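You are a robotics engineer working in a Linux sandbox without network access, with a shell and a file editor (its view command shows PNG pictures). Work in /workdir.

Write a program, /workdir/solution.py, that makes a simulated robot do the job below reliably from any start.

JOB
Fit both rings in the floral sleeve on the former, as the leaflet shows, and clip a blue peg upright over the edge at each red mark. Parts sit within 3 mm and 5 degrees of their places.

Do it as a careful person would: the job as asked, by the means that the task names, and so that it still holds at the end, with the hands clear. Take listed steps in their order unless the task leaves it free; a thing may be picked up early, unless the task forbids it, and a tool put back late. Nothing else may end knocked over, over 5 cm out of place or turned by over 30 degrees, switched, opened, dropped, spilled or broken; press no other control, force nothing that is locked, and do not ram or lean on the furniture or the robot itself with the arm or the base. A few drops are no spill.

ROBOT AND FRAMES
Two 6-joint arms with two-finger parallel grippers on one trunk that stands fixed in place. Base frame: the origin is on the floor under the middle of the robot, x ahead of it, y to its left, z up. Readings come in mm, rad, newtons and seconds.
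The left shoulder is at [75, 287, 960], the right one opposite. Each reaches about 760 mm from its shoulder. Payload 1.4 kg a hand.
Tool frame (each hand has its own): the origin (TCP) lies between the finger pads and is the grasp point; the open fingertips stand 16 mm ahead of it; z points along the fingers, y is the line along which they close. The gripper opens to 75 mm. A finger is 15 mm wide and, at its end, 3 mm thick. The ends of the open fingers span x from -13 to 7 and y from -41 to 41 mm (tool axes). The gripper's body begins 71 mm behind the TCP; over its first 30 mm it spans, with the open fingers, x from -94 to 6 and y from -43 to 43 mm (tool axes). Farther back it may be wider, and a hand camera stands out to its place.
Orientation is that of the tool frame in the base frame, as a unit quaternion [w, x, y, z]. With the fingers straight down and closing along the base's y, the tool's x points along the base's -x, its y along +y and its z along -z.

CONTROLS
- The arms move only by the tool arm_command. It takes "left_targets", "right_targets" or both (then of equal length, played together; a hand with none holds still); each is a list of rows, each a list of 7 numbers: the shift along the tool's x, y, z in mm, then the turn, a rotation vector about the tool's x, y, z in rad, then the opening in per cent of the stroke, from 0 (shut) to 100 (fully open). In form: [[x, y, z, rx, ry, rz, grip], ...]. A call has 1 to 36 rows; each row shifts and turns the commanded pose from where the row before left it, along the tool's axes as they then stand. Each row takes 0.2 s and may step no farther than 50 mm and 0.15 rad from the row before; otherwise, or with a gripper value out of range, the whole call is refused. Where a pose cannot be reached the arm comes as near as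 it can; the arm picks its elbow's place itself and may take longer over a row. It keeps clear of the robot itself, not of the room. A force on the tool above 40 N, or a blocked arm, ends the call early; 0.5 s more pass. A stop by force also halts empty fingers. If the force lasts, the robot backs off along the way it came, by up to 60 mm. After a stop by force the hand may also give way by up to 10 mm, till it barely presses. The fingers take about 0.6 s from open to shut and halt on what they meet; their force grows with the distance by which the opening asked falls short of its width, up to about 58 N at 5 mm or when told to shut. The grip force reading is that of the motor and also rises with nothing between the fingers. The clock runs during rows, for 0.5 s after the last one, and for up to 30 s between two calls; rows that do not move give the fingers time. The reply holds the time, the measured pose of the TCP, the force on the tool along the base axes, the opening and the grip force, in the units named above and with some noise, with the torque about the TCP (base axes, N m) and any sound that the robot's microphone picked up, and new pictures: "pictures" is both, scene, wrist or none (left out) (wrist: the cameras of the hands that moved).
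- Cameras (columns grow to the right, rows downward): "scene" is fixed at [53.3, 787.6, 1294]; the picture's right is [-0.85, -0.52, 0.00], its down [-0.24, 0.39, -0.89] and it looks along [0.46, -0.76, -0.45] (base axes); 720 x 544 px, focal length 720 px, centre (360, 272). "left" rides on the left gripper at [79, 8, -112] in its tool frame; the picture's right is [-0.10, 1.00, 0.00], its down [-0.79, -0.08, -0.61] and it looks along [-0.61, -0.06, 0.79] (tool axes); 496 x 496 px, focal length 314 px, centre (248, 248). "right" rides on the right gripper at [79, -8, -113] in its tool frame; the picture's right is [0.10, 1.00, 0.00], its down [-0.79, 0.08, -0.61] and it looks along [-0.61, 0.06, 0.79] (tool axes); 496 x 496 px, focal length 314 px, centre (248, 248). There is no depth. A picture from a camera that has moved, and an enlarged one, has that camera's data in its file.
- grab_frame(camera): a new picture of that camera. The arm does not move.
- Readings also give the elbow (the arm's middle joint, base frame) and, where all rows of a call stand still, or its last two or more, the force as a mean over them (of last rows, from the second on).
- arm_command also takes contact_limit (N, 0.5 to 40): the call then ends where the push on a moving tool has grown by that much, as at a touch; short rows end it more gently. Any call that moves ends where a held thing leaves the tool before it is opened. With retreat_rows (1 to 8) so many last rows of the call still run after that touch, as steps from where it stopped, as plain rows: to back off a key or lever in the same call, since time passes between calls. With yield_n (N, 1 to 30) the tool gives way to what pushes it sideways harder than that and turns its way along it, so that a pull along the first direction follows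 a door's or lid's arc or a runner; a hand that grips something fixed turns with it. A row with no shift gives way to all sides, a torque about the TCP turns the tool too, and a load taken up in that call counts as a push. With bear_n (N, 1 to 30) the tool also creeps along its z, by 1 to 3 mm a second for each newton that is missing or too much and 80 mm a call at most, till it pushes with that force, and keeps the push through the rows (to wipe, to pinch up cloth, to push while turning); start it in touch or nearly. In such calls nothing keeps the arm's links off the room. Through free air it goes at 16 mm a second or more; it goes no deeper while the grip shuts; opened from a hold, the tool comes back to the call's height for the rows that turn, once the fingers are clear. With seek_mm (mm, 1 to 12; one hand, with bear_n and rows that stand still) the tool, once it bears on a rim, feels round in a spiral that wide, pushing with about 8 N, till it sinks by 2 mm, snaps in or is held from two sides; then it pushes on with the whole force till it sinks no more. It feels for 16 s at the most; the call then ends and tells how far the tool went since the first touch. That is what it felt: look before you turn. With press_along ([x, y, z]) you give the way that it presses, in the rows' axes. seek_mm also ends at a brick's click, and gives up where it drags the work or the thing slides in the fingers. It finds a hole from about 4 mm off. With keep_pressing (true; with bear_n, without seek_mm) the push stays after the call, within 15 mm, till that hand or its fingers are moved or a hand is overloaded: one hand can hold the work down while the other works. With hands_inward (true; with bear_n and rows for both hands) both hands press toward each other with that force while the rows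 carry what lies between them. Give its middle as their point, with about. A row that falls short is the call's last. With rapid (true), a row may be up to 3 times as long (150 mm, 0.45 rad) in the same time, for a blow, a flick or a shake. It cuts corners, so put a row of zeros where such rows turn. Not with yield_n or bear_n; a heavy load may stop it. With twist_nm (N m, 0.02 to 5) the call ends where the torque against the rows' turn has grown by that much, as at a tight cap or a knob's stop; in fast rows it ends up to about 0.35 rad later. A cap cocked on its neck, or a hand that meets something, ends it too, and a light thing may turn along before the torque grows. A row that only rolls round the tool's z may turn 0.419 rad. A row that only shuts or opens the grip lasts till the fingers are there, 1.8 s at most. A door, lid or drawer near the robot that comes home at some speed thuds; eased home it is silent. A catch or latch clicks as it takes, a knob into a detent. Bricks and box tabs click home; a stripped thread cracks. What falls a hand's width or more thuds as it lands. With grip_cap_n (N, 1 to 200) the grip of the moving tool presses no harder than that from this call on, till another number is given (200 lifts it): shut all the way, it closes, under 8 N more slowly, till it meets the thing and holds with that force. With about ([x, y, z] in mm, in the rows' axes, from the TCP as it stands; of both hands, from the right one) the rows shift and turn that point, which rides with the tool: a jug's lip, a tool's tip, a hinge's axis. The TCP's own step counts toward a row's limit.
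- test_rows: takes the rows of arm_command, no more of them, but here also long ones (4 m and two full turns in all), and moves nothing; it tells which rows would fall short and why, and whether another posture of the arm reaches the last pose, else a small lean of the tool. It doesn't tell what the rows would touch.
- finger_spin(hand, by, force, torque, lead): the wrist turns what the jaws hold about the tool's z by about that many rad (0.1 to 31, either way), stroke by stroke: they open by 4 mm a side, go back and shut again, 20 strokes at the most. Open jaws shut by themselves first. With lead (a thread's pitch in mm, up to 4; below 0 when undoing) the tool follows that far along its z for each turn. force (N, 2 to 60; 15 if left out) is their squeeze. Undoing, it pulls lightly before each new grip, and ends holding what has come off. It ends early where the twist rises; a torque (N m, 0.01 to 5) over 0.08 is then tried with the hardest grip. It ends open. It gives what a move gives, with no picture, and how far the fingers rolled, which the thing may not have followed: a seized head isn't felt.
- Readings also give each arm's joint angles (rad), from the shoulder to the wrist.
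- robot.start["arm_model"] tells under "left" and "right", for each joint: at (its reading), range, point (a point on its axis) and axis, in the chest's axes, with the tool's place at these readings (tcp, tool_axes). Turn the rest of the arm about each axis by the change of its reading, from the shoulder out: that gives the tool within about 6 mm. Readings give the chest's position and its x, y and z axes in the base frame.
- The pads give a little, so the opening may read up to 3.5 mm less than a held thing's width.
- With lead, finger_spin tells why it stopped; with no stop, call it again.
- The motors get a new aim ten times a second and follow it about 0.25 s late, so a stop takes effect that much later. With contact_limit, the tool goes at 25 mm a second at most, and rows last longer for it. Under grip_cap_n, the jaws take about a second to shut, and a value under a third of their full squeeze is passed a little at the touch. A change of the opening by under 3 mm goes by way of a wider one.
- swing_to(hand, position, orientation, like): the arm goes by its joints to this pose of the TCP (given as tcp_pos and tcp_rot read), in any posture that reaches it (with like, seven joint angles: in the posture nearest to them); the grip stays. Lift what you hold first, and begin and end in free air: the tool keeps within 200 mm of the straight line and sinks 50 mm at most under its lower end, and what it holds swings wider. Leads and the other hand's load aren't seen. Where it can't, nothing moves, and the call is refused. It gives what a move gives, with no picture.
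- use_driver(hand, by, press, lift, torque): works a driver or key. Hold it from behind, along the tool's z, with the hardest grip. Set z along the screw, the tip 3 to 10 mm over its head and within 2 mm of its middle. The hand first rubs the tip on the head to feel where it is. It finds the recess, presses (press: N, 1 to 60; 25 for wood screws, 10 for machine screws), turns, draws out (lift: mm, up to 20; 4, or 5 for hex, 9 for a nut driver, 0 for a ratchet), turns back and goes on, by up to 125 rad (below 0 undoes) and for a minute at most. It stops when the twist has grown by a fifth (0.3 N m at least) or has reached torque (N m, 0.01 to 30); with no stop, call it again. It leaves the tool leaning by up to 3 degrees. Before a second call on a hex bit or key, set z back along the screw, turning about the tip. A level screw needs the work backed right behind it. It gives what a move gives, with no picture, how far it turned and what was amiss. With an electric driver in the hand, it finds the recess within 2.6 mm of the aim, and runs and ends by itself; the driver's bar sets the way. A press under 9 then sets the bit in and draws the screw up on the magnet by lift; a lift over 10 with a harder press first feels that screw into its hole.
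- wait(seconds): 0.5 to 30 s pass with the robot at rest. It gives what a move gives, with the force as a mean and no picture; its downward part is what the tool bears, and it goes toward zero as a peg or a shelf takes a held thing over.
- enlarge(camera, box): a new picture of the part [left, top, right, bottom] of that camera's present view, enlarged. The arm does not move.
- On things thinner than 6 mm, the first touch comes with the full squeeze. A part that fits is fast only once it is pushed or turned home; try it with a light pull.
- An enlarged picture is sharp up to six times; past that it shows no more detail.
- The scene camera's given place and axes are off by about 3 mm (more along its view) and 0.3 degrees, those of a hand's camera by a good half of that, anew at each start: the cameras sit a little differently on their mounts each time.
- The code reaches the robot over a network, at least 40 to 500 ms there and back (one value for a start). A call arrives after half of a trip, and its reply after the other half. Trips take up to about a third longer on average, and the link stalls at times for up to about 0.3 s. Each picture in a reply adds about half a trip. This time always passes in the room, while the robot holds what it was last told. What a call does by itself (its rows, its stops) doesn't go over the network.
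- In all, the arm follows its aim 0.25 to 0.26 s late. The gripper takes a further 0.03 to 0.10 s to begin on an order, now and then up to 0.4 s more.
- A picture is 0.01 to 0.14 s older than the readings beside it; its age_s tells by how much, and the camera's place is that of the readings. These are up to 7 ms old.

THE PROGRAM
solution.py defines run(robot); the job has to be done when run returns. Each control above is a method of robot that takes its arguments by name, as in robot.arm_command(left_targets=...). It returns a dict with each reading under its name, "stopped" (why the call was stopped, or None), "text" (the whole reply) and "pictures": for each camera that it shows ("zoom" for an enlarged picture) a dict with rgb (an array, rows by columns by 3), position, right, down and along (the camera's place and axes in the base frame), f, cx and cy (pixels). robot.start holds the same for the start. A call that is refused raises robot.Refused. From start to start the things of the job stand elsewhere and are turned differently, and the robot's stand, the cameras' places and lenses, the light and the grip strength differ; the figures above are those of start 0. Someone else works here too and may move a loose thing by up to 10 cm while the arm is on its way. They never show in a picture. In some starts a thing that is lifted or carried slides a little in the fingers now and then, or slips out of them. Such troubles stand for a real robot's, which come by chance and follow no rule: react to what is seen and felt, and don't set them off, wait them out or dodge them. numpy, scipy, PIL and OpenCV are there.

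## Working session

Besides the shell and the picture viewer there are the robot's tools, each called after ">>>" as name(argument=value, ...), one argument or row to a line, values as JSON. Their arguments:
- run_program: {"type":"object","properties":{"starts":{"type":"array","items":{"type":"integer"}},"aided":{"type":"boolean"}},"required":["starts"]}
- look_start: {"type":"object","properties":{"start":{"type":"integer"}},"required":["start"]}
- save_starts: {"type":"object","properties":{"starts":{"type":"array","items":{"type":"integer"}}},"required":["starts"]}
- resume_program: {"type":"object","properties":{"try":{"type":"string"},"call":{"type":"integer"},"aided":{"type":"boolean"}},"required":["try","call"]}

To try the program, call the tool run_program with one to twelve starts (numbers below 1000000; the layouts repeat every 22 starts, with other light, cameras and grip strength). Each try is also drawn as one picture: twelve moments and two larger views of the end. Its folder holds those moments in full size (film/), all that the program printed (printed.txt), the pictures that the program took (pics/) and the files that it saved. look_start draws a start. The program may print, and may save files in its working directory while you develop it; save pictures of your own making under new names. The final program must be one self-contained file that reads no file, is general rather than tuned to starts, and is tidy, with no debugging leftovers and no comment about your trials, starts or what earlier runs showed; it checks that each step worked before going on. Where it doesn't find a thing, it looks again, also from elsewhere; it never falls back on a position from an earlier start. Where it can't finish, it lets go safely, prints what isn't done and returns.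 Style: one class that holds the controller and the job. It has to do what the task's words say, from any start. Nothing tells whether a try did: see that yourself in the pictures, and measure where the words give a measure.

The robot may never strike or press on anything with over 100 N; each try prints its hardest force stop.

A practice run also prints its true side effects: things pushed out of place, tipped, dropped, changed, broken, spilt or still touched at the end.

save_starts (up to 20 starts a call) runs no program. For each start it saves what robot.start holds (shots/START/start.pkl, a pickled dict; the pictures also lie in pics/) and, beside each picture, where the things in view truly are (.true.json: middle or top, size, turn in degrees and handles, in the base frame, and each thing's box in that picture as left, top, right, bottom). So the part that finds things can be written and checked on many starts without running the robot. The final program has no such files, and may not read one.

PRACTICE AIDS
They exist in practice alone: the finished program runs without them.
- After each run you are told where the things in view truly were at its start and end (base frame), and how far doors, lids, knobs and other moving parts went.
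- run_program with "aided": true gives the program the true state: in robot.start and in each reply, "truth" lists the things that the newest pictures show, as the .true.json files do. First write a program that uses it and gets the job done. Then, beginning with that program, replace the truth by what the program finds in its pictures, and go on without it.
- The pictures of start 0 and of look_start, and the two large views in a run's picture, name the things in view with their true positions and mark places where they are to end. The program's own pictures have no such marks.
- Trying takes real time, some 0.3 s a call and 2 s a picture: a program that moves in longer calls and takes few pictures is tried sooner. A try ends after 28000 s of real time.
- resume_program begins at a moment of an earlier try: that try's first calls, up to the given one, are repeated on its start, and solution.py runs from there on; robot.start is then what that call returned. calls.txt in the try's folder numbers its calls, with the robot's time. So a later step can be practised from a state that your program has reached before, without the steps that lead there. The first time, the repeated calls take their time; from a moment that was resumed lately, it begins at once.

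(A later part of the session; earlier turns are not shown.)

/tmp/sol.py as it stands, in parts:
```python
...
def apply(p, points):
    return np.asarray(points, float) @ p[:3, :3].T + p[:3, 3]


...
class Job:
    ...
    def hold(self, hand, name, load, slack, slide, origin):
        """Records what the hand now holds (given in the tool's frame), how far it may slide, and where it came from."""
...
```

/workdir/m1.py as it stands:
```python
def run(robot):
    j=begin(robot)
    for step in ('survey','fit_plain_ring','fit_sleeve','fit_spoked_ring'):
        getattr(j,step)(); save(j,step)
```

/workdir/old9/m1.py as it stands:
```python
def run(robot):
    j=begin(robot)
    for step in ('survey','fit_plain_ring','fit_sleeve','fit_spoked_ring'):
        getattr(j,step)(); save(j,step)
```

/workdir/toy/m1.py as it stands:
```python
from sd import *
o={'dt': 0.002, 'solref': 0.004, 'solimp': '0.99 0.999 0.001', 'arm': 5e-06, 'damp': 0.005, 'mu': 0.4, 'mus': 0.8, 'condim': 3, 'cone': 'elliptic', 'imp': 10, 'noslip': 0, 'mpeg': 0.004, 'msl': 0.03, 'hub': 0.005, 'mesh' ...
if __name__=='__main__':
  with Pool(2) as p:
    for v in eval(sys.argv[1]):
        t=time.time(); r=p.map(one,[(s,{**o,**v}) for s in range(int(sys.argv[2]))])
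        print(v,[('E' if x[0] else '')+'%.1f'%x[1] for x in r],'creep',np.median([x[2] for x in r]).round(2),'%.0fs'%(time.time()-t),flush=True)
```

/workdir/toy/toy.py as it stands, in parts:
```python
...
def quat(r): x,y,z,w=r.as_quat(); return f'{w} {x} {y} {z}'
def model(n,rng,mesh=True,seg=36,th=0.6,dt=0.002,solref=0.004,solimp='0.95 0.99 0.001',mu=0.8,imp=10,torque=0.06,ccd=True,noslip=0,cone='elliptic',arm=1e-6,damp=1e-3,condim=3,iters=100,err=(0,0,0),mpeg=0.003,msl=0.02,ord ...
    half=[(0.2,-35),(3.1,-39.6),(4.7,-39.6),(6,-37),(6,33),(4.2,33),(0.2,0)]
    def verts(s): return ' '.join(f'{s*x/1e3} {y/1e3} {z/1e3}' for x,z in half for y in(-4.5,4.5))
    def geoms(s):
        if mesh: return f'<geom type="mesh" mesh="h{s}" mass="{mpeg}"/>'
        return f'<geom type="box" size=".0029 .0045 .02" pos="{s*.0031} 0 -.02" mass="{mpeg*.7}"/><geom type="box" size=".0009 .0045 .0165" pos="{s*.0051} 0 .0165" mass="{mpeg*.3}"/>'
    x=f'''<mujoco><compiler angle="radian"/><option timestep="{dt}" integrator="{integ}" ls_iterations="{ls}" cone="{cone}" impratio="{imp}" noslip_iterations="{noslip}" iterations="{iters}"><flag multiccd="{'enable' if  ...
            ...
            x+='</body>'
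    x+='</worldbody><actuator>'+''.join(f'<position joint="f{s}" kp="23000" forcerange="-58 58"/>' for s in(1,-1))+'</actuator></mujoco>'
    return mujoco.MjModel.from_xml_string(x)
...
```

```bash
cd /workdir/toy && timeout 250 python3 m1.py "[{'n':6,**v} for v in ({'mesh':False},{'mu':.5},{'mu':.6},{'mu':.8},{'arm':2e-5},{'arm':1e-6},{'damp':.001},{'damp':.02},{'rseg':24},{'rseg':36},{'solimp':'0.95 0.99 0.001'},{'solimp':'0.98 0.999 0.001'},{'imp':3},{'imp':30},{'hub':.02},{'msl':.01},{'ccd':False},{'noslip':3},{'mus':.4},{'th':1},{'dt':.001})]" 10
```

```text
{'n': 6, 'mesh': False} ['-0.0', '0.8', '-0.0', '-0.0', '-0.0', '-0.0', '-0.0', '-0.0', '0.0', '0.2'] creep 0.07 1s
{'n': 6, 'mu': 0.5} ['2.2', '2.8', '0.0', '0.1', '0.9', '0.1', '0.1', 'E5.5', '6.4', '5.7'] creep 0.65 4s
{'n': 6, 'mu': 0.6} ['0.0', '4.5', '0.0', '0.1', '-0.0', '-0.0', '-0.0', '0.1', '-0.0', '0.2'] creep 0.01 2s
{'n': 6, 'mu': 0.8} ['-0.1', '0.0', '-0.1', '0.0', '0.0', '-0.1', '-0.0', '-0.2', '-0.1', '-0.2'] creep -0.14 2s
{'n': 6, 'arm': 2e-05} ['0.3', 'E0.2', '0.1', '0.3', '0.1', '0.1', '0.3', 'E0.5', '0.2', '0.4'] creep 1.15 2s
{'n': 6, 'arm': 1e-06} ['1.4', '0.8', '3.8', '11.2', '4.4', '-0.5', 'E5.8', 'E-0.7', '3.4', '7.1'] creep 2.31 5s
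{'n': 6, 'damp': 0.001} ['E2.0', 'E1.3', '0.2', '0.9', '0.3', '0.1', '0.1', 'E2.4', '0.3', '0.3'] creep 1.28 2s
{'n': 6, 'damp': 0.02} ['E10.5', 'E5.9', '4.7', '4.9', 'E4.5', '3.5', '5.1', 'E5.6', '4.2', '4.0'] creep 1.21 5s
{'n': 6, 'rseg': 24} ['5.8', 'E15.5', '18.3', '7.5', 'E6.0', 'E3.5', '6.0', 'E8.5', 'E20.5', 'E8.1'] creep 3.87 6s
{'n': 6, 'rseg': 36} ['1.8', 'E4.8', '3.6', '4.1', 'E6.0', '1.4', '2.8', 'E6.7', 'E4.5', '5.9'] creep 3.36 5s
{'n': 6, 'solimp': '0.95 0.99 0.001'} ['0.1', '0.2', '0.2', '0.3', '0.1', '0.1', '0.1', '0.2', '0.0', '0.1'] creep 0.43 2s
{'n': 6, 'solimp': '0.98 0.999 0.001'} ['0.3', '0.2', '0.1', '0.2', '0.1', '0.1', '0.2', 'E0.3', '0.2', '0.2'] creep 1.13 2s
{'n': 6, 'imp': 3} ['4.2', 'E8.5', '5.5', '5.6', '0.1', 'E5.7', '0.2', '6.0', '6.5', 'E7.5'] creep 1.27 3s
{'n': 6, 'imp': 30} ['E10.5', 'E10.6', '5.8', 'E5.0', 'E5.3', 'E4.2', '0.1', 'E3.4', '7.5', 'E9.7'] creep 4.04 5s
{'n': 6, 'hub': 0.02} ['14.8', 'E6.6', '9.0', '5.2', 'E5.1', 'E4.8', '5.6', 'E7.7', '9.2', 'E11.0'] creep 1.68 5s
{'n': 6, 'msl': 0.01} ['E5.1', 'E10.5', '19.8', '13.9', 'E11.8', 'E16.2', 'E0.3', 'E18.9', '10.3', '16.3'] creep 2.09 5s
{'n': 6, 'ccd': False} ['10.3', 'E18.9', '21.2', 'E14.7', 'E13.5', 'E10.7', '15.1', '7.5', 'E5.2', 'E11.1'] creep 2.62 5s
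{'n': 6, 'noslip': 3} ['E11.5', '11.7', '5.8', 'E5.0', '12.5', '4.1', '8.4', 'E12.2', '8.0', 'E11.2'] creep 2.32 5s
{'n': 6, 'mus': 0.4} ['1.8', '1.3', '0.0', '0.1', '-0.1', '0.0', '0.0', '1.2', '2.9', '0.0'] creep 0.25 4s
{'n': 6, 'th': 1} ['0.3', 'E14.8', '7.1', 'E16.0', 'E0.2', '5.7', '0.1', 'E6.2', '0.2', 'E11.1'] creep 2.39 4s
{'n': 6, 'dt': 0.001} ['0.1', '0.1', '0.0', '0.0', '0.1', '0.0', '0.0', '0.0', '0.1', '0.1'] creep 0.62 2s
```

```bash
cd /workdir && sed -n 255,275p runs/046_start14/log.txt | cut -c1-250; sed -n 322,335p runs/046_start14/log.txt | cut -c1-250;  sed -n 408,430p runs/046_start14/log.txt | cut -c1-250
```

```text
[247 t293] turned former [-0.19  1.66 -0.  ] 159.21 159.41
[247 t293] placed spoked [-0.15  0.23  0.57] 0.2 193 0.75
[247 t293] placed sleeve [-1.08  0.23  0.67] 0.19 217 0.95
[247 t293] ##### clip_peg right 7
[247 t293] fetch right 5 64.0 -80.0
[248 t293] TRUE sleeve [683.0, -110.0, 829.0] ring [ 684. -109.  888.] 4:-0.5 5:+0.5 6:-1.5
[250 t300]   L86r sc0.64 [0.4 0.6 0.6][ 0.  -0.1  0.2] board:119/0.88 5:32/0.12
[251 t300]   L87r sc0.65 [-0.  0. -0.][ 0. -0.  0.] board:119/0.88 5:32/0.12
[251 t300] TROUBLE a peg is not in its place
[253 t303] fetch right 5 64.0 -80.0
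[256 t305]   L88r sc0.71 [-0.1  0.1 -0.4][0. 0. 0.] board:130/0.86 5:27/0.93
[258 t308]    settled 1 [0.2 0.2 0.7] [ 0.1 -0.2 -0.3]
[259 t308] HEARD thud lift_peg rise follow play send
[259 t309] grip 4.4 55.0
[260 t309] TRUE sleeve [683.0, -110.0, 829.0] ring [ 684. -109.  888.] 4:-0.5 5:+0.5 6:-1.5 7:+33.5
[261 t315] TRUE sleeve [683.0, -110.0, 829.0] ring [ 684. -109.  888.] 4:-0.5 5:+0.5 6:-1.5 7:+32.5
[262 t316]   L89r sc0.69 [-0.1  0.1  0.5][ 0.2  0.  -0. ] former:50/0.82 sleeve:52/0.92 spoked:129/0.92 8:53/0.87 7:45/0.64 6:47/0.94
[262 t316]   L89r sc0.68 [-4.6  0.6 -0.2][1.  3.8 0. ] load:57/0.86
[263 t316]   L90l sc0.70 [ 0.2  0.2 -0.1][-0. -0.  0.] board:42/0.98 former:162/0.86 sleeve:205/0.93 spoked:312/0.85 7:43/0.88 6:58/0.79
[263 t316] SLID
[263 t316]   L90l sc0.76 [-4.7 -0.9  0.4][ 0.9 -4.6 -1.6] load:44/0.98
[292 t350] placed sleeve [-1.18 -0.64  0.79] 0.29 266 0.91
[292 t350] ##### clip_peg right 8
[293 t350] TRUE sleeve [684.0, -110.0, 830.0] ring [ 685. -109.  888.] 4:-0.5 5:+1.5 6:-1.5 7:-1.5
[293 t354] LEVERS 7:11.0 | stand_by travel follow play
[293 t354] fetch right 4 62.0 -80.0
[296 t362]   L99r sc0.61 [-0.  -0.9  0.2][-0.   0.  -0.2] board:144/0.87 4:41/0.12
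[297 t362]   L100r sc0.60 [ 0. -0. -0.][ 0.  0. -0.] board:144/0.85 4:40/0.10
[297 t362] TROUBLE a peg is not in its place
[299 t364] fetch right 4 62.0 -80.0
[302 t367]   L101r sc0.61 [0.3 0.2 0.2][-0.1 -0.1 -0. ] board:139/0.88 4:41/0.15
[303 t367]   L102r sc0.70 [-0.   0.1  0. ][-0.1 -0.   0. ] board:153/0.83 4:27/0.96
[305 t369]    settled 1 [-0.1  1.2  0.8] [ 0.3  0.  -0.3]
[306 t369] HEARD thud lift_peg rise follow play send
[306 t371] LEVERS 4:11.2 | lift_peg rise follow play
[346 t410] placed sleeve [-1.67 -0.08  1.54] 0.27 57 0.84
[346 t410] peg placed 8 [-0.05  0.37  0.83] [-0.06 -0.19  1.62] 69 0.88
[346 t410] ##### clip_peg right 0
[346 t410] fetch right 3 52.0 -85.0
[347 t416] LEVERS 8:10.4 | straddle_peg travel follow play
[349 t418]   L115r sc0.63 [ 1.5  1.7 -0.3][ 0.2 -0.4  0.2] board:178/0.90 3:43/0.12
[350 t418]   L116r sc0.73 [ 0.1 -0.1 -0.1][ 0. -0.  0.] board:195/0.88 3:25/0.92
[352 t420]    settled 1 [1.4 0.6 0.9] [ 0.2 -0.3 -0.1]
[353 t420] HEARD thud lift_peg rise follow play send
[353 t422] grip 2.4 55.0
[353 t422] TROUBLE the fingers missed the peg
[354 t423] LEVERS 4:11.5 8:10.4 | run attempt recover set_grip
[355 t423] TRUE sleeve [684.0, -110.0, 830.0] ring [ 685. -109.  888.] 4:+0.5 5:+1.5 6:+1.5 7:-0.5 8:+2.5
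[355 t424] LEVERS 4:11.4 8:10.4 | recover rise follow play
[356 t425] LEVERS 4:11.4 8:10.3 | recover go follow play
[356 t425] fetch right 3 52.0 -85.0
[357 t426] LEVERS 8:10.3 | straddle_peg travel follow play
[359 t427]   L117r sc0.65 [-0.6 -0.1 -0.1][0. 0. 0.] board:208/0.92 3:1/0.00
[360 t427]   L118r sc0.65 [-0.1  0.  -0. ][ 0. -0.  0.] board:208/0.92 3:1/0.00
[360 t427] TROUBLE a peg is not in its place
[361 t429] LEVERS 4:11.4 8:10.3 | recover rise follow play
[362 t430] fetch right 3 52.0 -85.0
[363 t431] LEVERS 8:10.3 | straddle_peg travel follow play
```

```bash
cd /workdir && python3 mm.py runs/046_start14 4 0.8 86 87 88 99 101 102 115 116 2>&1 | tail -3; cat mm.py; ls runs/046_start14 | grep -v "^L"; cat runs/046_start14/printed.txt | head -20
```

```text
    fs=[glob.glob(f'/workdir/runs/{run}/L{int(n):03d}_*.jpg')[0] for n in sys.argv[4:]]
        ~~~~~~~~~~~~~~~~~~~~~~~~~~~~~~~~~~~~~~~~~~~~~~~~~~~~~^^^
IndexError: list index out of range
import sys,glob
from PIL import Image,ImageDraw
# usage: mm.py run cols scale numbers...   -> /tmp/m.png
run,cols,sc=sys.argv[1],int(sys.argv[2]),float(sys.argv[3])
fs=[glob.glob(f'/workdir/runs/{run}/L{int(n):03d}_*.jpg')[0] for n in sys.argv[4:]]
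ims=[Image.open(f).convert('RGB') for f in fs]
ims=[i.resize((int(i.width*sc),int(i.height*sc)),Image.LANCZOS) for i in ims]
w=max(i.width for i in ims);h=max(i.height for i in ims)
m=Image.new('RGB',(w*cols,h*((len(ims)+cols-1)//cols)))
for k,i in enumerate(ims):
    ImageDraw.Draw(i).text((3,3),fs[k][-10:-4],fill=(255,255,0)); m.paste(i,((k%cols)*w,(k//cols)*h))
m.save('/tmp/m.png')
calls.txt
film
film.png
log.txt
pics
printed.txt
sends.txt
solution.py
clip_peg: a peg is not in its place
clip_peg: a peg is not in its place
clip_peg: the fingers missed the peg
clip_peg: a peg is not in its place
clip_peg: a peg is not in its place
clip_peg: a peg is not in its place
a peg is not in its place
```

```bash
cd /workdir/toy && python3 - <<'EOF'
s=open('toy.py').read()
s=s.replace("integ='implicitfast',ls=50):","integ='implicitfast',ls=50,hold=None):")
s=s.replace("""    x+='</worldbody><actuator>'""","""    if hold:
        r=R.from_euler('z',hold[0]*D); p=r.apply([hold[1],0,hold[2]+3])/1e3
        x+=f'<body name="H" pos="{p[0]} {p[1]} {p[2]}" quat="{quat(r)}" gravcomp="1">'+''.join(f'<joint name="H{k}" type="slide" axis="{a}" stiffness="1200" damping="40" springref="{-hold[3]/1200*(k==2)}"/>' for k,a in enumerate(('1 0 0','0 1 0','0 0 1')))+'<geom type="box" size=".008 .004 .003" mass="1" friction="1.0 .01 .001" condim="4" solref="0.008 1" solimp="0.95 0.99 0.001"/></body>'
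    x+='</worldbody><actuator>'""")
open('toy.py','w').write(s)
EOF
timeout 280 python3 m1.py "[{'n':6,'mu':.45,'lift':0,**v} for v in ({},{'hold':(320,75,132,4)},{'hold':(320,75,132,8)},{'hold':(320,75,132,14)},{'hold':(280,75,132,8)},{'hold':(120,75,132,8)},{'hold':(200,75,132,8)},{'hold':(0,0,142.2,8)})]" 20
```

```text
{'n': 6, 'mu': 0.45, 'lift': 0} ['0.1', '5.1', '0.3', '-0.0', '3.2', '0.0', '0.1', '6.1', '1.8', '5.2', '-0.1', '0.1', '0.2', '0.1', '1.0', '0.1', '-0.0', '0.2', '4.6', '2.7'] creep 0.22 5s
{'n': 6, 'mu': 0.45, 'lift': 0, 'hold': (320, 75, 132, 4)} ['0.0', '-0.0', '0.0', '-0.0', '-0.0', '0.0', '0.0', '-0.0', '0.0', '0.0', '-0.0', '-0.0', '0.0', '0.0', '0.0', '-0.0', '0.0', '-0.0', '-0.0', '0.1'] creep 0.07 4s
{'n': 6, 'mu': 0.45, 'lift': 0, 'hold': (320, 75, 132, 8)} ['-0.0', '-0.0', '-0.0', '-0.0', '-0.0', '-0.0', '0.0', '-0.0', '-0.0', '-0.1', '-0.0', '-0.0', '-0.0', '0.0', '-0.0', '-0.1', '-0.0', '-0.0', '-0.0', '0.0'] creep -0.02 5s
{'n': 6, 'mu': 0.45, 'lift': 0, 'hold': (320, 75, 132, 14)} ['-0.0', '-0.0', '-0.0', '-0.0', '-0.0', '-0.0', '-0.0', '-0.1', '0.0', '-0.0', '-0.0', '-0.0', '-0.0', '-0.0', '0.0', '-0.1', '-0.0', '-0.1', '-0.0', '-0.0'] creep -0.09 6s
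{'n': 6, 'mu': 0.45, 'lift': 0, 'hold': (280, 75, 132, 8)} ['-0.1', '-0.0', '0.0', '-0.0', '0.0', '0.0', '0.0', '0.3', '0.1', '-0.0', '-0.0', '-0.0', '-0.0', '0.5', '0.1', '0.0', '0.0', '0.0', '0.0', '0.0'] creep 0.01 7s
{'n': 6, 'mu': 0.45, 'lift': 0, 'hold': (120, 75, 132, 8)} ['0.1', '0.1', '-0.0', '0.0', '0.0', '-0.0', '0.0', '0.1', '-0.0', '0.1', '-0.0', '0.0', '0.0', '0.0', '0.0', '0.0', '-0.0', '0.0', '-0.0', '0.2'] creep -0.05 4s
{'n': 6, 'mu': 0.45, 'lift': 0, 'hold': (200, 75, 132, 8)} ['0.0', '0.0', '0.0', '0.0', '0.0', '0.0', '0.1', '0.1', '0.1', '0.1', '0.0', '0.0', '0.0', '0.0', '0.1', '0.1', '0.0', '0.1', '0.0', '0.1'] creep 0.13 4s
{'n': 6, 'mu': 0.45, 'lift': 0, 'hold': (0, 0, 142.2, 8)} ['0.0', '6.3', '0.0', '0.0', '0.0', '0.0', '0.1', '3.5', '0.1', '6.0', '0.0', '0.0', '0.1', '5.4', '1.1', '0.0', '0.0', '0.1', '0.1', '5.8'] creep 0.23 4s
```

```bash
cd /workdir/toy && cat > m2.py <<'EOF'
from m1 import *
if __name__=='__main__':
  with Pool(2) as p:
    for v in eval(sys.argv[1]):
        t=time.time(); r=p.map(one,[(s,{**o,**v}) for s in range(int(sys.argv[2]))])
        print(v,' '.join(('E' if x[0] else '')+'%.1f/%.1f'%(x[1],x[3].max()) for x in r),'creep',np.median([x[2] for x in r]).round(2),'%.0fs'%(time.time()-t),flush=True)
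EOF
timeout 280 python3 m2.py "[{'n':n,'mu':.42,'lift':0,**v} for n,a in ((6,320),(7,0),(9,80)) for v in ({},{'hold':(a,75,132,4)},{'hold':(a,75,132,8)},{'hold':(a,75,132,14)},{'hold':(a+160,75,132,8)})]" 14
```

```text
{'n': 6, 'mu': 0.42, 'lift': 0} 0.2/0.2 9.9/1.1 0.1/0.1 0.0/0.1 0.0/0.1 0.0/0.1 0.0/0.2 5.4/0.8 0.1/0.3 6.8/0.7 8.0/0.9 0.1/0.2 0.4/0.1 0.1/0.1 creep 0.4 3s
{'n': 6, 'mu': 0.42, 'lift': 0, 'hold': (320, 75, 132, 4)} 0.0/0.1 0.0/0.3 0.0/0.3 -0.0/0.0 0.0/0.1 -0.0/0.0 -0.0/0.2 0.1/0.2 0.0/0.2 0.0/0.1 -0.0/0.2 -0.0/0.2 0.0/0.3 0.0/0.1 creep 0.03 3s
{'n': 6, 'mu': 0.42, 'lift': 0, 'hold': (320, 75, 132, 8)} -0.0/0.1 -0.0/0.1 -0.0/0.0 -0.0/0.0 -0.0/0.1 -0.0/0.0 0.0/0.1 0.0/0.2 -0.0/0.3 -0.0/0.1 -0.0/0.2 -0.0/0.1 -0.0/0.1 -0.0/0.2 creep -0.05 3s
{'n': 6, 'mu': 0.42, 'lift': 0, 'hold': (320, 75, 132, 14)} -0.0/0.1 -0.1/0.4 -0.0/0.0 -0.0/0.4 -0.0/0.0 -0.0/0.0 -0.0/0.1 -0.0/0.0 -0.0/0.1 -0.0/0.1 0.0/0.2 -0.0/0.1 -0.0/0.1 -0.0/0.2 creep -0.07 4s
{'n': 6, 'mu': 0.42, 'lift': 0, 'hold': (480, 75, 132, 8)} 0.0/0.1 0.1/0.6 -0.0/0.1 0.0/0.0 0.0/0.1 0.0/0.0 0.0/0.3 0.1/0.2 -0.0/0.2 0.1/0.3 -0.0/0.2 0.0/0.1 0.0/0.2 0.0/0.3 creep -0.06 3s
{'n': 7, 'mu': 0.42, 'lift': 0} 0.2/0.2 15.1/1.8 0.1/0.4 0.0/0.0 0.1/0.1 0.1/0.0 0.1/0.2 3.8/1.0 5.8/0.5 0.0/0.1 0.1/0.2 0.1/0.1 0.2/0.1 0.1/0.3 creep 0.76 1s
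{'n': 7, 'mu': 0.42, 'lift': 0, 'hold': (0, 75, 132, 4)} E0.0/0.1 0.0/0.3 0.1/0.2 0.0/0.1 -0.0/0.2 0.0/0.1 0.0/0.2 0.0/0.1 0.1/0.2 0.1/0.1 0.0/0.2 0.0/0.2 0.0/0.1 0.5/0.4 creep 0.17 1s
{'n': 7, 'mu': 0.42, 'lift': 0, 'hold': (0, 75, 132, 8)} -0.1/0.1 0.0/0.2 -0.0/0.1 0.0/0.7 -0.0/0.3 -0.0/0.1 0.0/0.2 -0.0/0.2 0.1/0.3 0.0/0.1 0.1/0.6 -0.1/0.1 -0.1/0.1 0.1/0.2 creep 0.1 1s
{'n': 7, 'mu': 0.42, 'lift': 0, 'hold': (0, 75, 132, 14)} -0.1/0.6 -0.0/0.3 -0.0/0.1 0.0/0.4 0.0/0.2 -0.0/0.3 0.0/0.2 -0.1/0.4 0.0/0.4 0.0/0.1 -0.0/0.2 -0.1/0.0 -0.0/0.0 0.0/0.2 creep 0.07 2s
{'n': 7, 'mu': 0.42, 'lift': 0, 'hold': (160, 75, 132, 8)} 0.0/0.1 0.0/0.1 0.0/0.0 0.0/0.0 0.0/0.1 0.0/0.3 0.0/0.2 0.0/0.2 0.2/0.3 0.1/0.1 0.0/0.1 0.0/0.1 0.1/0.3 0.1/0.6 creep 0.07 2s
{'n': 9, 'mu': 0.42, 'lift': 0} E8.5/4.2 E14.1/2.1 0.1/0.1 E13.8/2.9 E10.4/2.7 0.1/0.1 0.6/0.5 E17.5/3.3 0.0/0.2 0.1/0.1 7.8/3.0 0.1/0.1 E11.9/3.9 0.1/0.1 creep 2.51 3s
{'n': 9, 'mu': 0.42, 'lift': 0, 'hold': (80, 75, 132, 4)} 0.0/0.2 0.0/0.1 0.0/0.1 0.0/0.0 0.0/0.2 2.4/1.7 0.0/0.2 0.0/0.0 0.0/0.3 0.1/0.1 2.8/1.3 0.1/0.4 E2.4/2.4 0.0/0.1 creep 0.75 2s
{'n': 9, 'mu': 0.42, 'lift': 0, 'hold': (80, 75, 132, 8)} 0.0/0.3 0.0/0.1 0.0/0.1 0.0/0.0 0.0/0.1 0.3/0.7 0.0/0.1 0.0/0.1 0.0/0.3 0.0/0.1 0.0/0.2 0.0/0.1 E-0.0/0.3 0.0/0.1 creep 0.57 2s
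{'n': 9, 'mu': 0.42, 'lift': 0, 'hold': (80, 75, 132, 14)} -0.0/0.1 0.0/0.1 0.0/0.1 0.0/0.1 0.0/0.1 0.1/1.1 0.0/0.1 0.0/0.1 0.0/0.2 0.0/0.1 0.0/0.3 0.0/0.1 -0.1/0.3 0.0/0.1 creep 0.53 2s
{'n': 9, 'mu': 0.42, 'lift': 0, 'hold': (240, 75, 132, 8)} 0.1/0.4 0.0/0.1 0.0/0.1 0.0/0.0 0.0/0.1 0.0/0.1 0.0/0.3 0.0/0.0 0.0/0.2 0.0/0.1 0.1/0.2 0.0/0.1 0.0/0.2 0.0/0.1 creep 0.36 2s
```

```bash
cd /workdir && python3 mm.py 046_start14 4 0.8 86 87 88 99 101 102 115 116 2>&1 | tail -3
```

```text
(no output)
```

View /tmp/m.png

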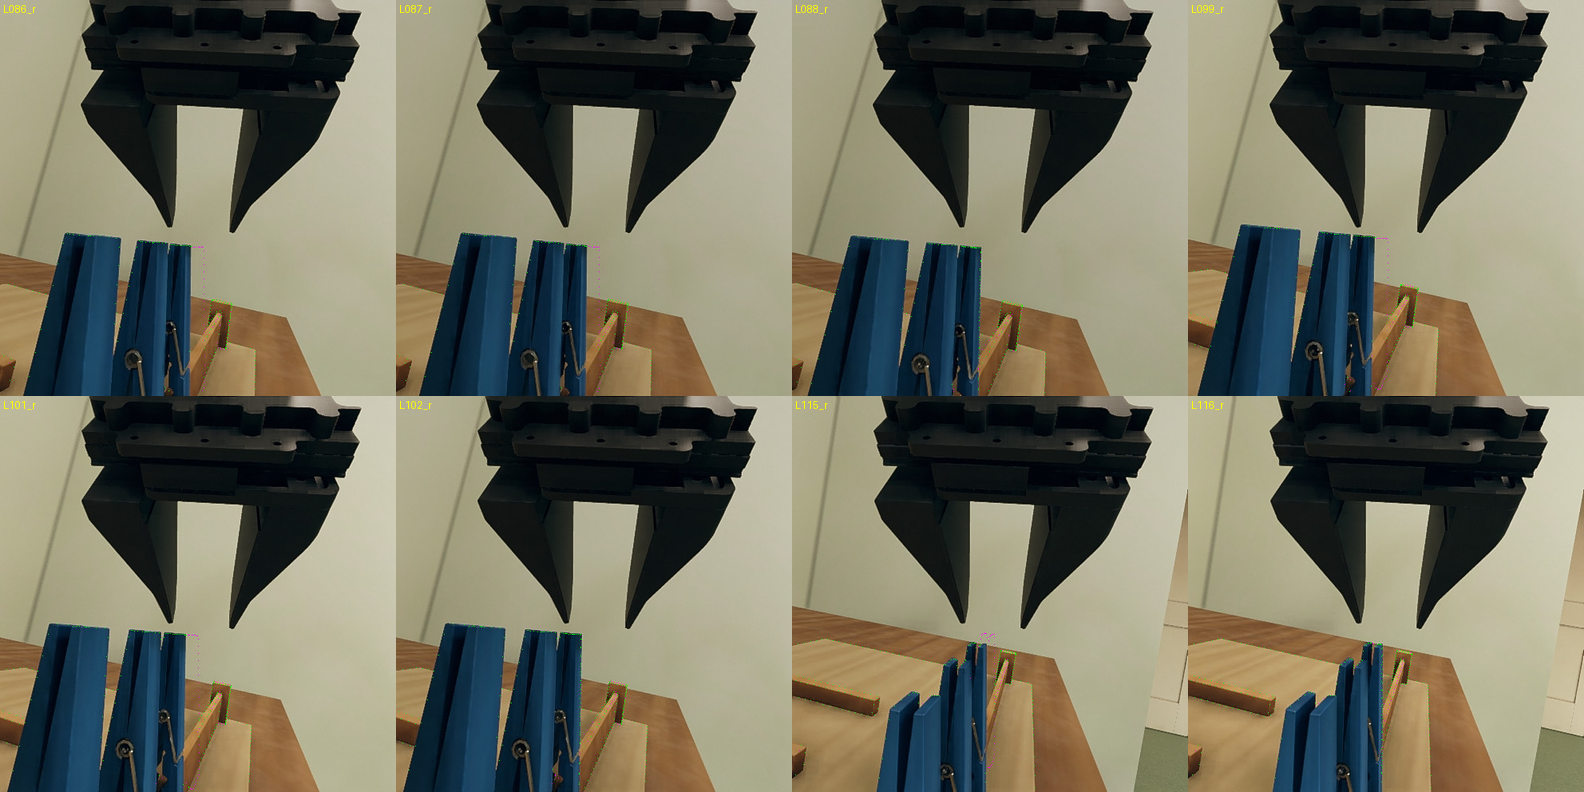

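```bash
cd /workdir && sed -n 125,140p runs/046_start14/log.txt | cut -c1-220; sed -n 174,182p runs/046_start14/log.txt | cut -c1-220;  sed -n 205,216p runs/046_start14/log.txt | cut -c1-220; grep -n HEARD runs/046_start14/log.txt
```

```text
[154 t166] turned former [-0.25  1.12 -0.  ] -80.98 -81.01
[154 t166] placed spoked [-0.08 -0.06  0.34] 0.17 246 0.78
[154 t166] placed sleeve [-0.67  0.15  0.56] 0.25 259 0.95
[154 t166] ##### clip_peg right 4
[154 t166] fetch right 8 64.0 -80.0
[157 t174]   L49r sc0.63 [-3.4  0.1  0.3][-0.4  0.3 -0.1] board:40/0.85 8:37/1.00
[158 t175]    settled 0 [-1.5 -0.6  0.8] [ 0.   0.3 -0.2]
[159 t175] HEARD thud lift_peg rise follow play send
[159 t177] grip 5.3 54.6
[160 t177] TRUE sleeve [684.0, -109.0, 829.0] ring [ 684. -108.  888.] 4:+32.5
[162 t184]   L50r sc0.76 [ 0.2 -2.3  0.3][-0.1 -0.1 -0.2] former:40/0.90 sleeve:64/0.95 spoked:132/0.97
[162 t184]   L50r sc0.65 [ 0.9 -0.2 -0.8][-0.6 -0.3  0.4] load:72/0.79
[163 t184]   L51l sc0.70 [-0.7 -0.6 -0.2][-0.  -0.1  0.2] board:49/0.98 former:145/0.89 sleeve:234/0.94 spoked:343/0.83
[163 t184]   L51l sc0.75 [-0.7  0.  -0.2][-0.1  0.4  1.8] load:51/0.94
[164 t184] TRUE sleeve [684.0, -109.0, 829.0] ring [ 684. -108.  888.] 4:+22.5
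[165 t186] TRUE sleeve [684.0, -109.0, 829.0] ring [ 684. -108.  888.] 4:+21.5
[189 t218] fetch right 7 62.0 -80.0
[192 t226]   L60r sc0.62 [ 0.3 -0.6 -0.4][ 0.1 -0.  -0.1] board:68/0.82 7:41/0.98
[198 t231]    settled 5 [-0.3  0.3 -0.9] [0.2 0.2 0.5]
[199 t231] HEARD thud lift_peg rise follow play send
[199 t233] grip 5.3 55.1
[200 t233] TRUE sleeve [685.0, -109.0, 829.0] ring [ 686. -108.  888.] 4:-1.5 5:+32.5
[202 t240]   L61r sc0.73 [-0.3 -0.4  0.2][ 0.2 -0.  -0.1] board:2/1.00 former:14/0.93 sleeve:58/0.90 spoked:122/0.96 8:47/0.87
[202 t240]   L61r sc0.70 [-0.3  0.8 -0.6][1.6 0.9 0.1] load:59/0.86
[203 t240]   L62l sc0.70 [ 0.1  0.5 -0.1][-0.  0.  0.] board:52/1.00 former:201/0.86 sleeve:205/0.94 spoked:334/0.84 8:67/0.90
[213 t249] fetch right 6 52.0 -80.0
[216 t256]   L68r sc0.64 [ 0.5 -0.4 -0.1][ 0.  -0.  -0.1] board:111/0.84 6:43/0.81
[218 t258]    settled 1 [1.9 0.1 0.8] [-0.1 -0.6  0. ]
[219 t258] HEARD thud lift_peg rise follow play send
[219 t260] grip 6.4 55.4
[220 t260] TRUE sleeve [686.0, -109.0, 829.0] ring [ 686. -108.  888.] 4:-1.5 5:+0.5 6:+28.5
[220 t266] LEVERS 4:10.7 5:9.8 | bring_peg travel follow play
[222 t267]   L69r sc0.72 [-1.3  0.6  0.1][ 0.  -0.1  0.1] board:186/0.91 former:94/0.83 sleeve:68/0.84 spoked:191/0.94 8:58/0.88 7:52/0.83
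[222 t267]   L69r sc0.68 [ 0.2  1.3 -0.3][ 1.   0.8 -1. ] load:67/0.87
[223 t267]   L70l sc0.69 [0.2 0.2 0. ][ 0.  -0.1  0. ] board:100/1.00 former:149/0.83 sleeve:195/0.92 spoked:315/0.82 8:67/0.91 7:57/0.96
[223 t267]   L70l sc0.82 [ 0.   0.1 -0.1][-0.5  0.3 -0.5] load:51/0.98
[224 t267] TRUE sleeve [686.0, -109.0, 829.0] ring [ 686. -108.  888.] 4:-1.5 5:+0.5 6:+22.5
75:[108 t111] HEARD thud take go follow play send
78:[116 t122] HEARD thud descend rise follow play send
132:[159 t175] HEARD thud lift_peg rise follow play send
177:[199 t231] HEARD thud lift_peg rise follow play send
208:[219 t258] HEARD thud lift_peg rise follow play send
267:[259 t308] HEARD thud lift_peg rise follow play send
334:[306 t369] HEARD thud lift_peg rise follow play send
416:[353 t420] HEARD thud lift_peg rise follow play send
```

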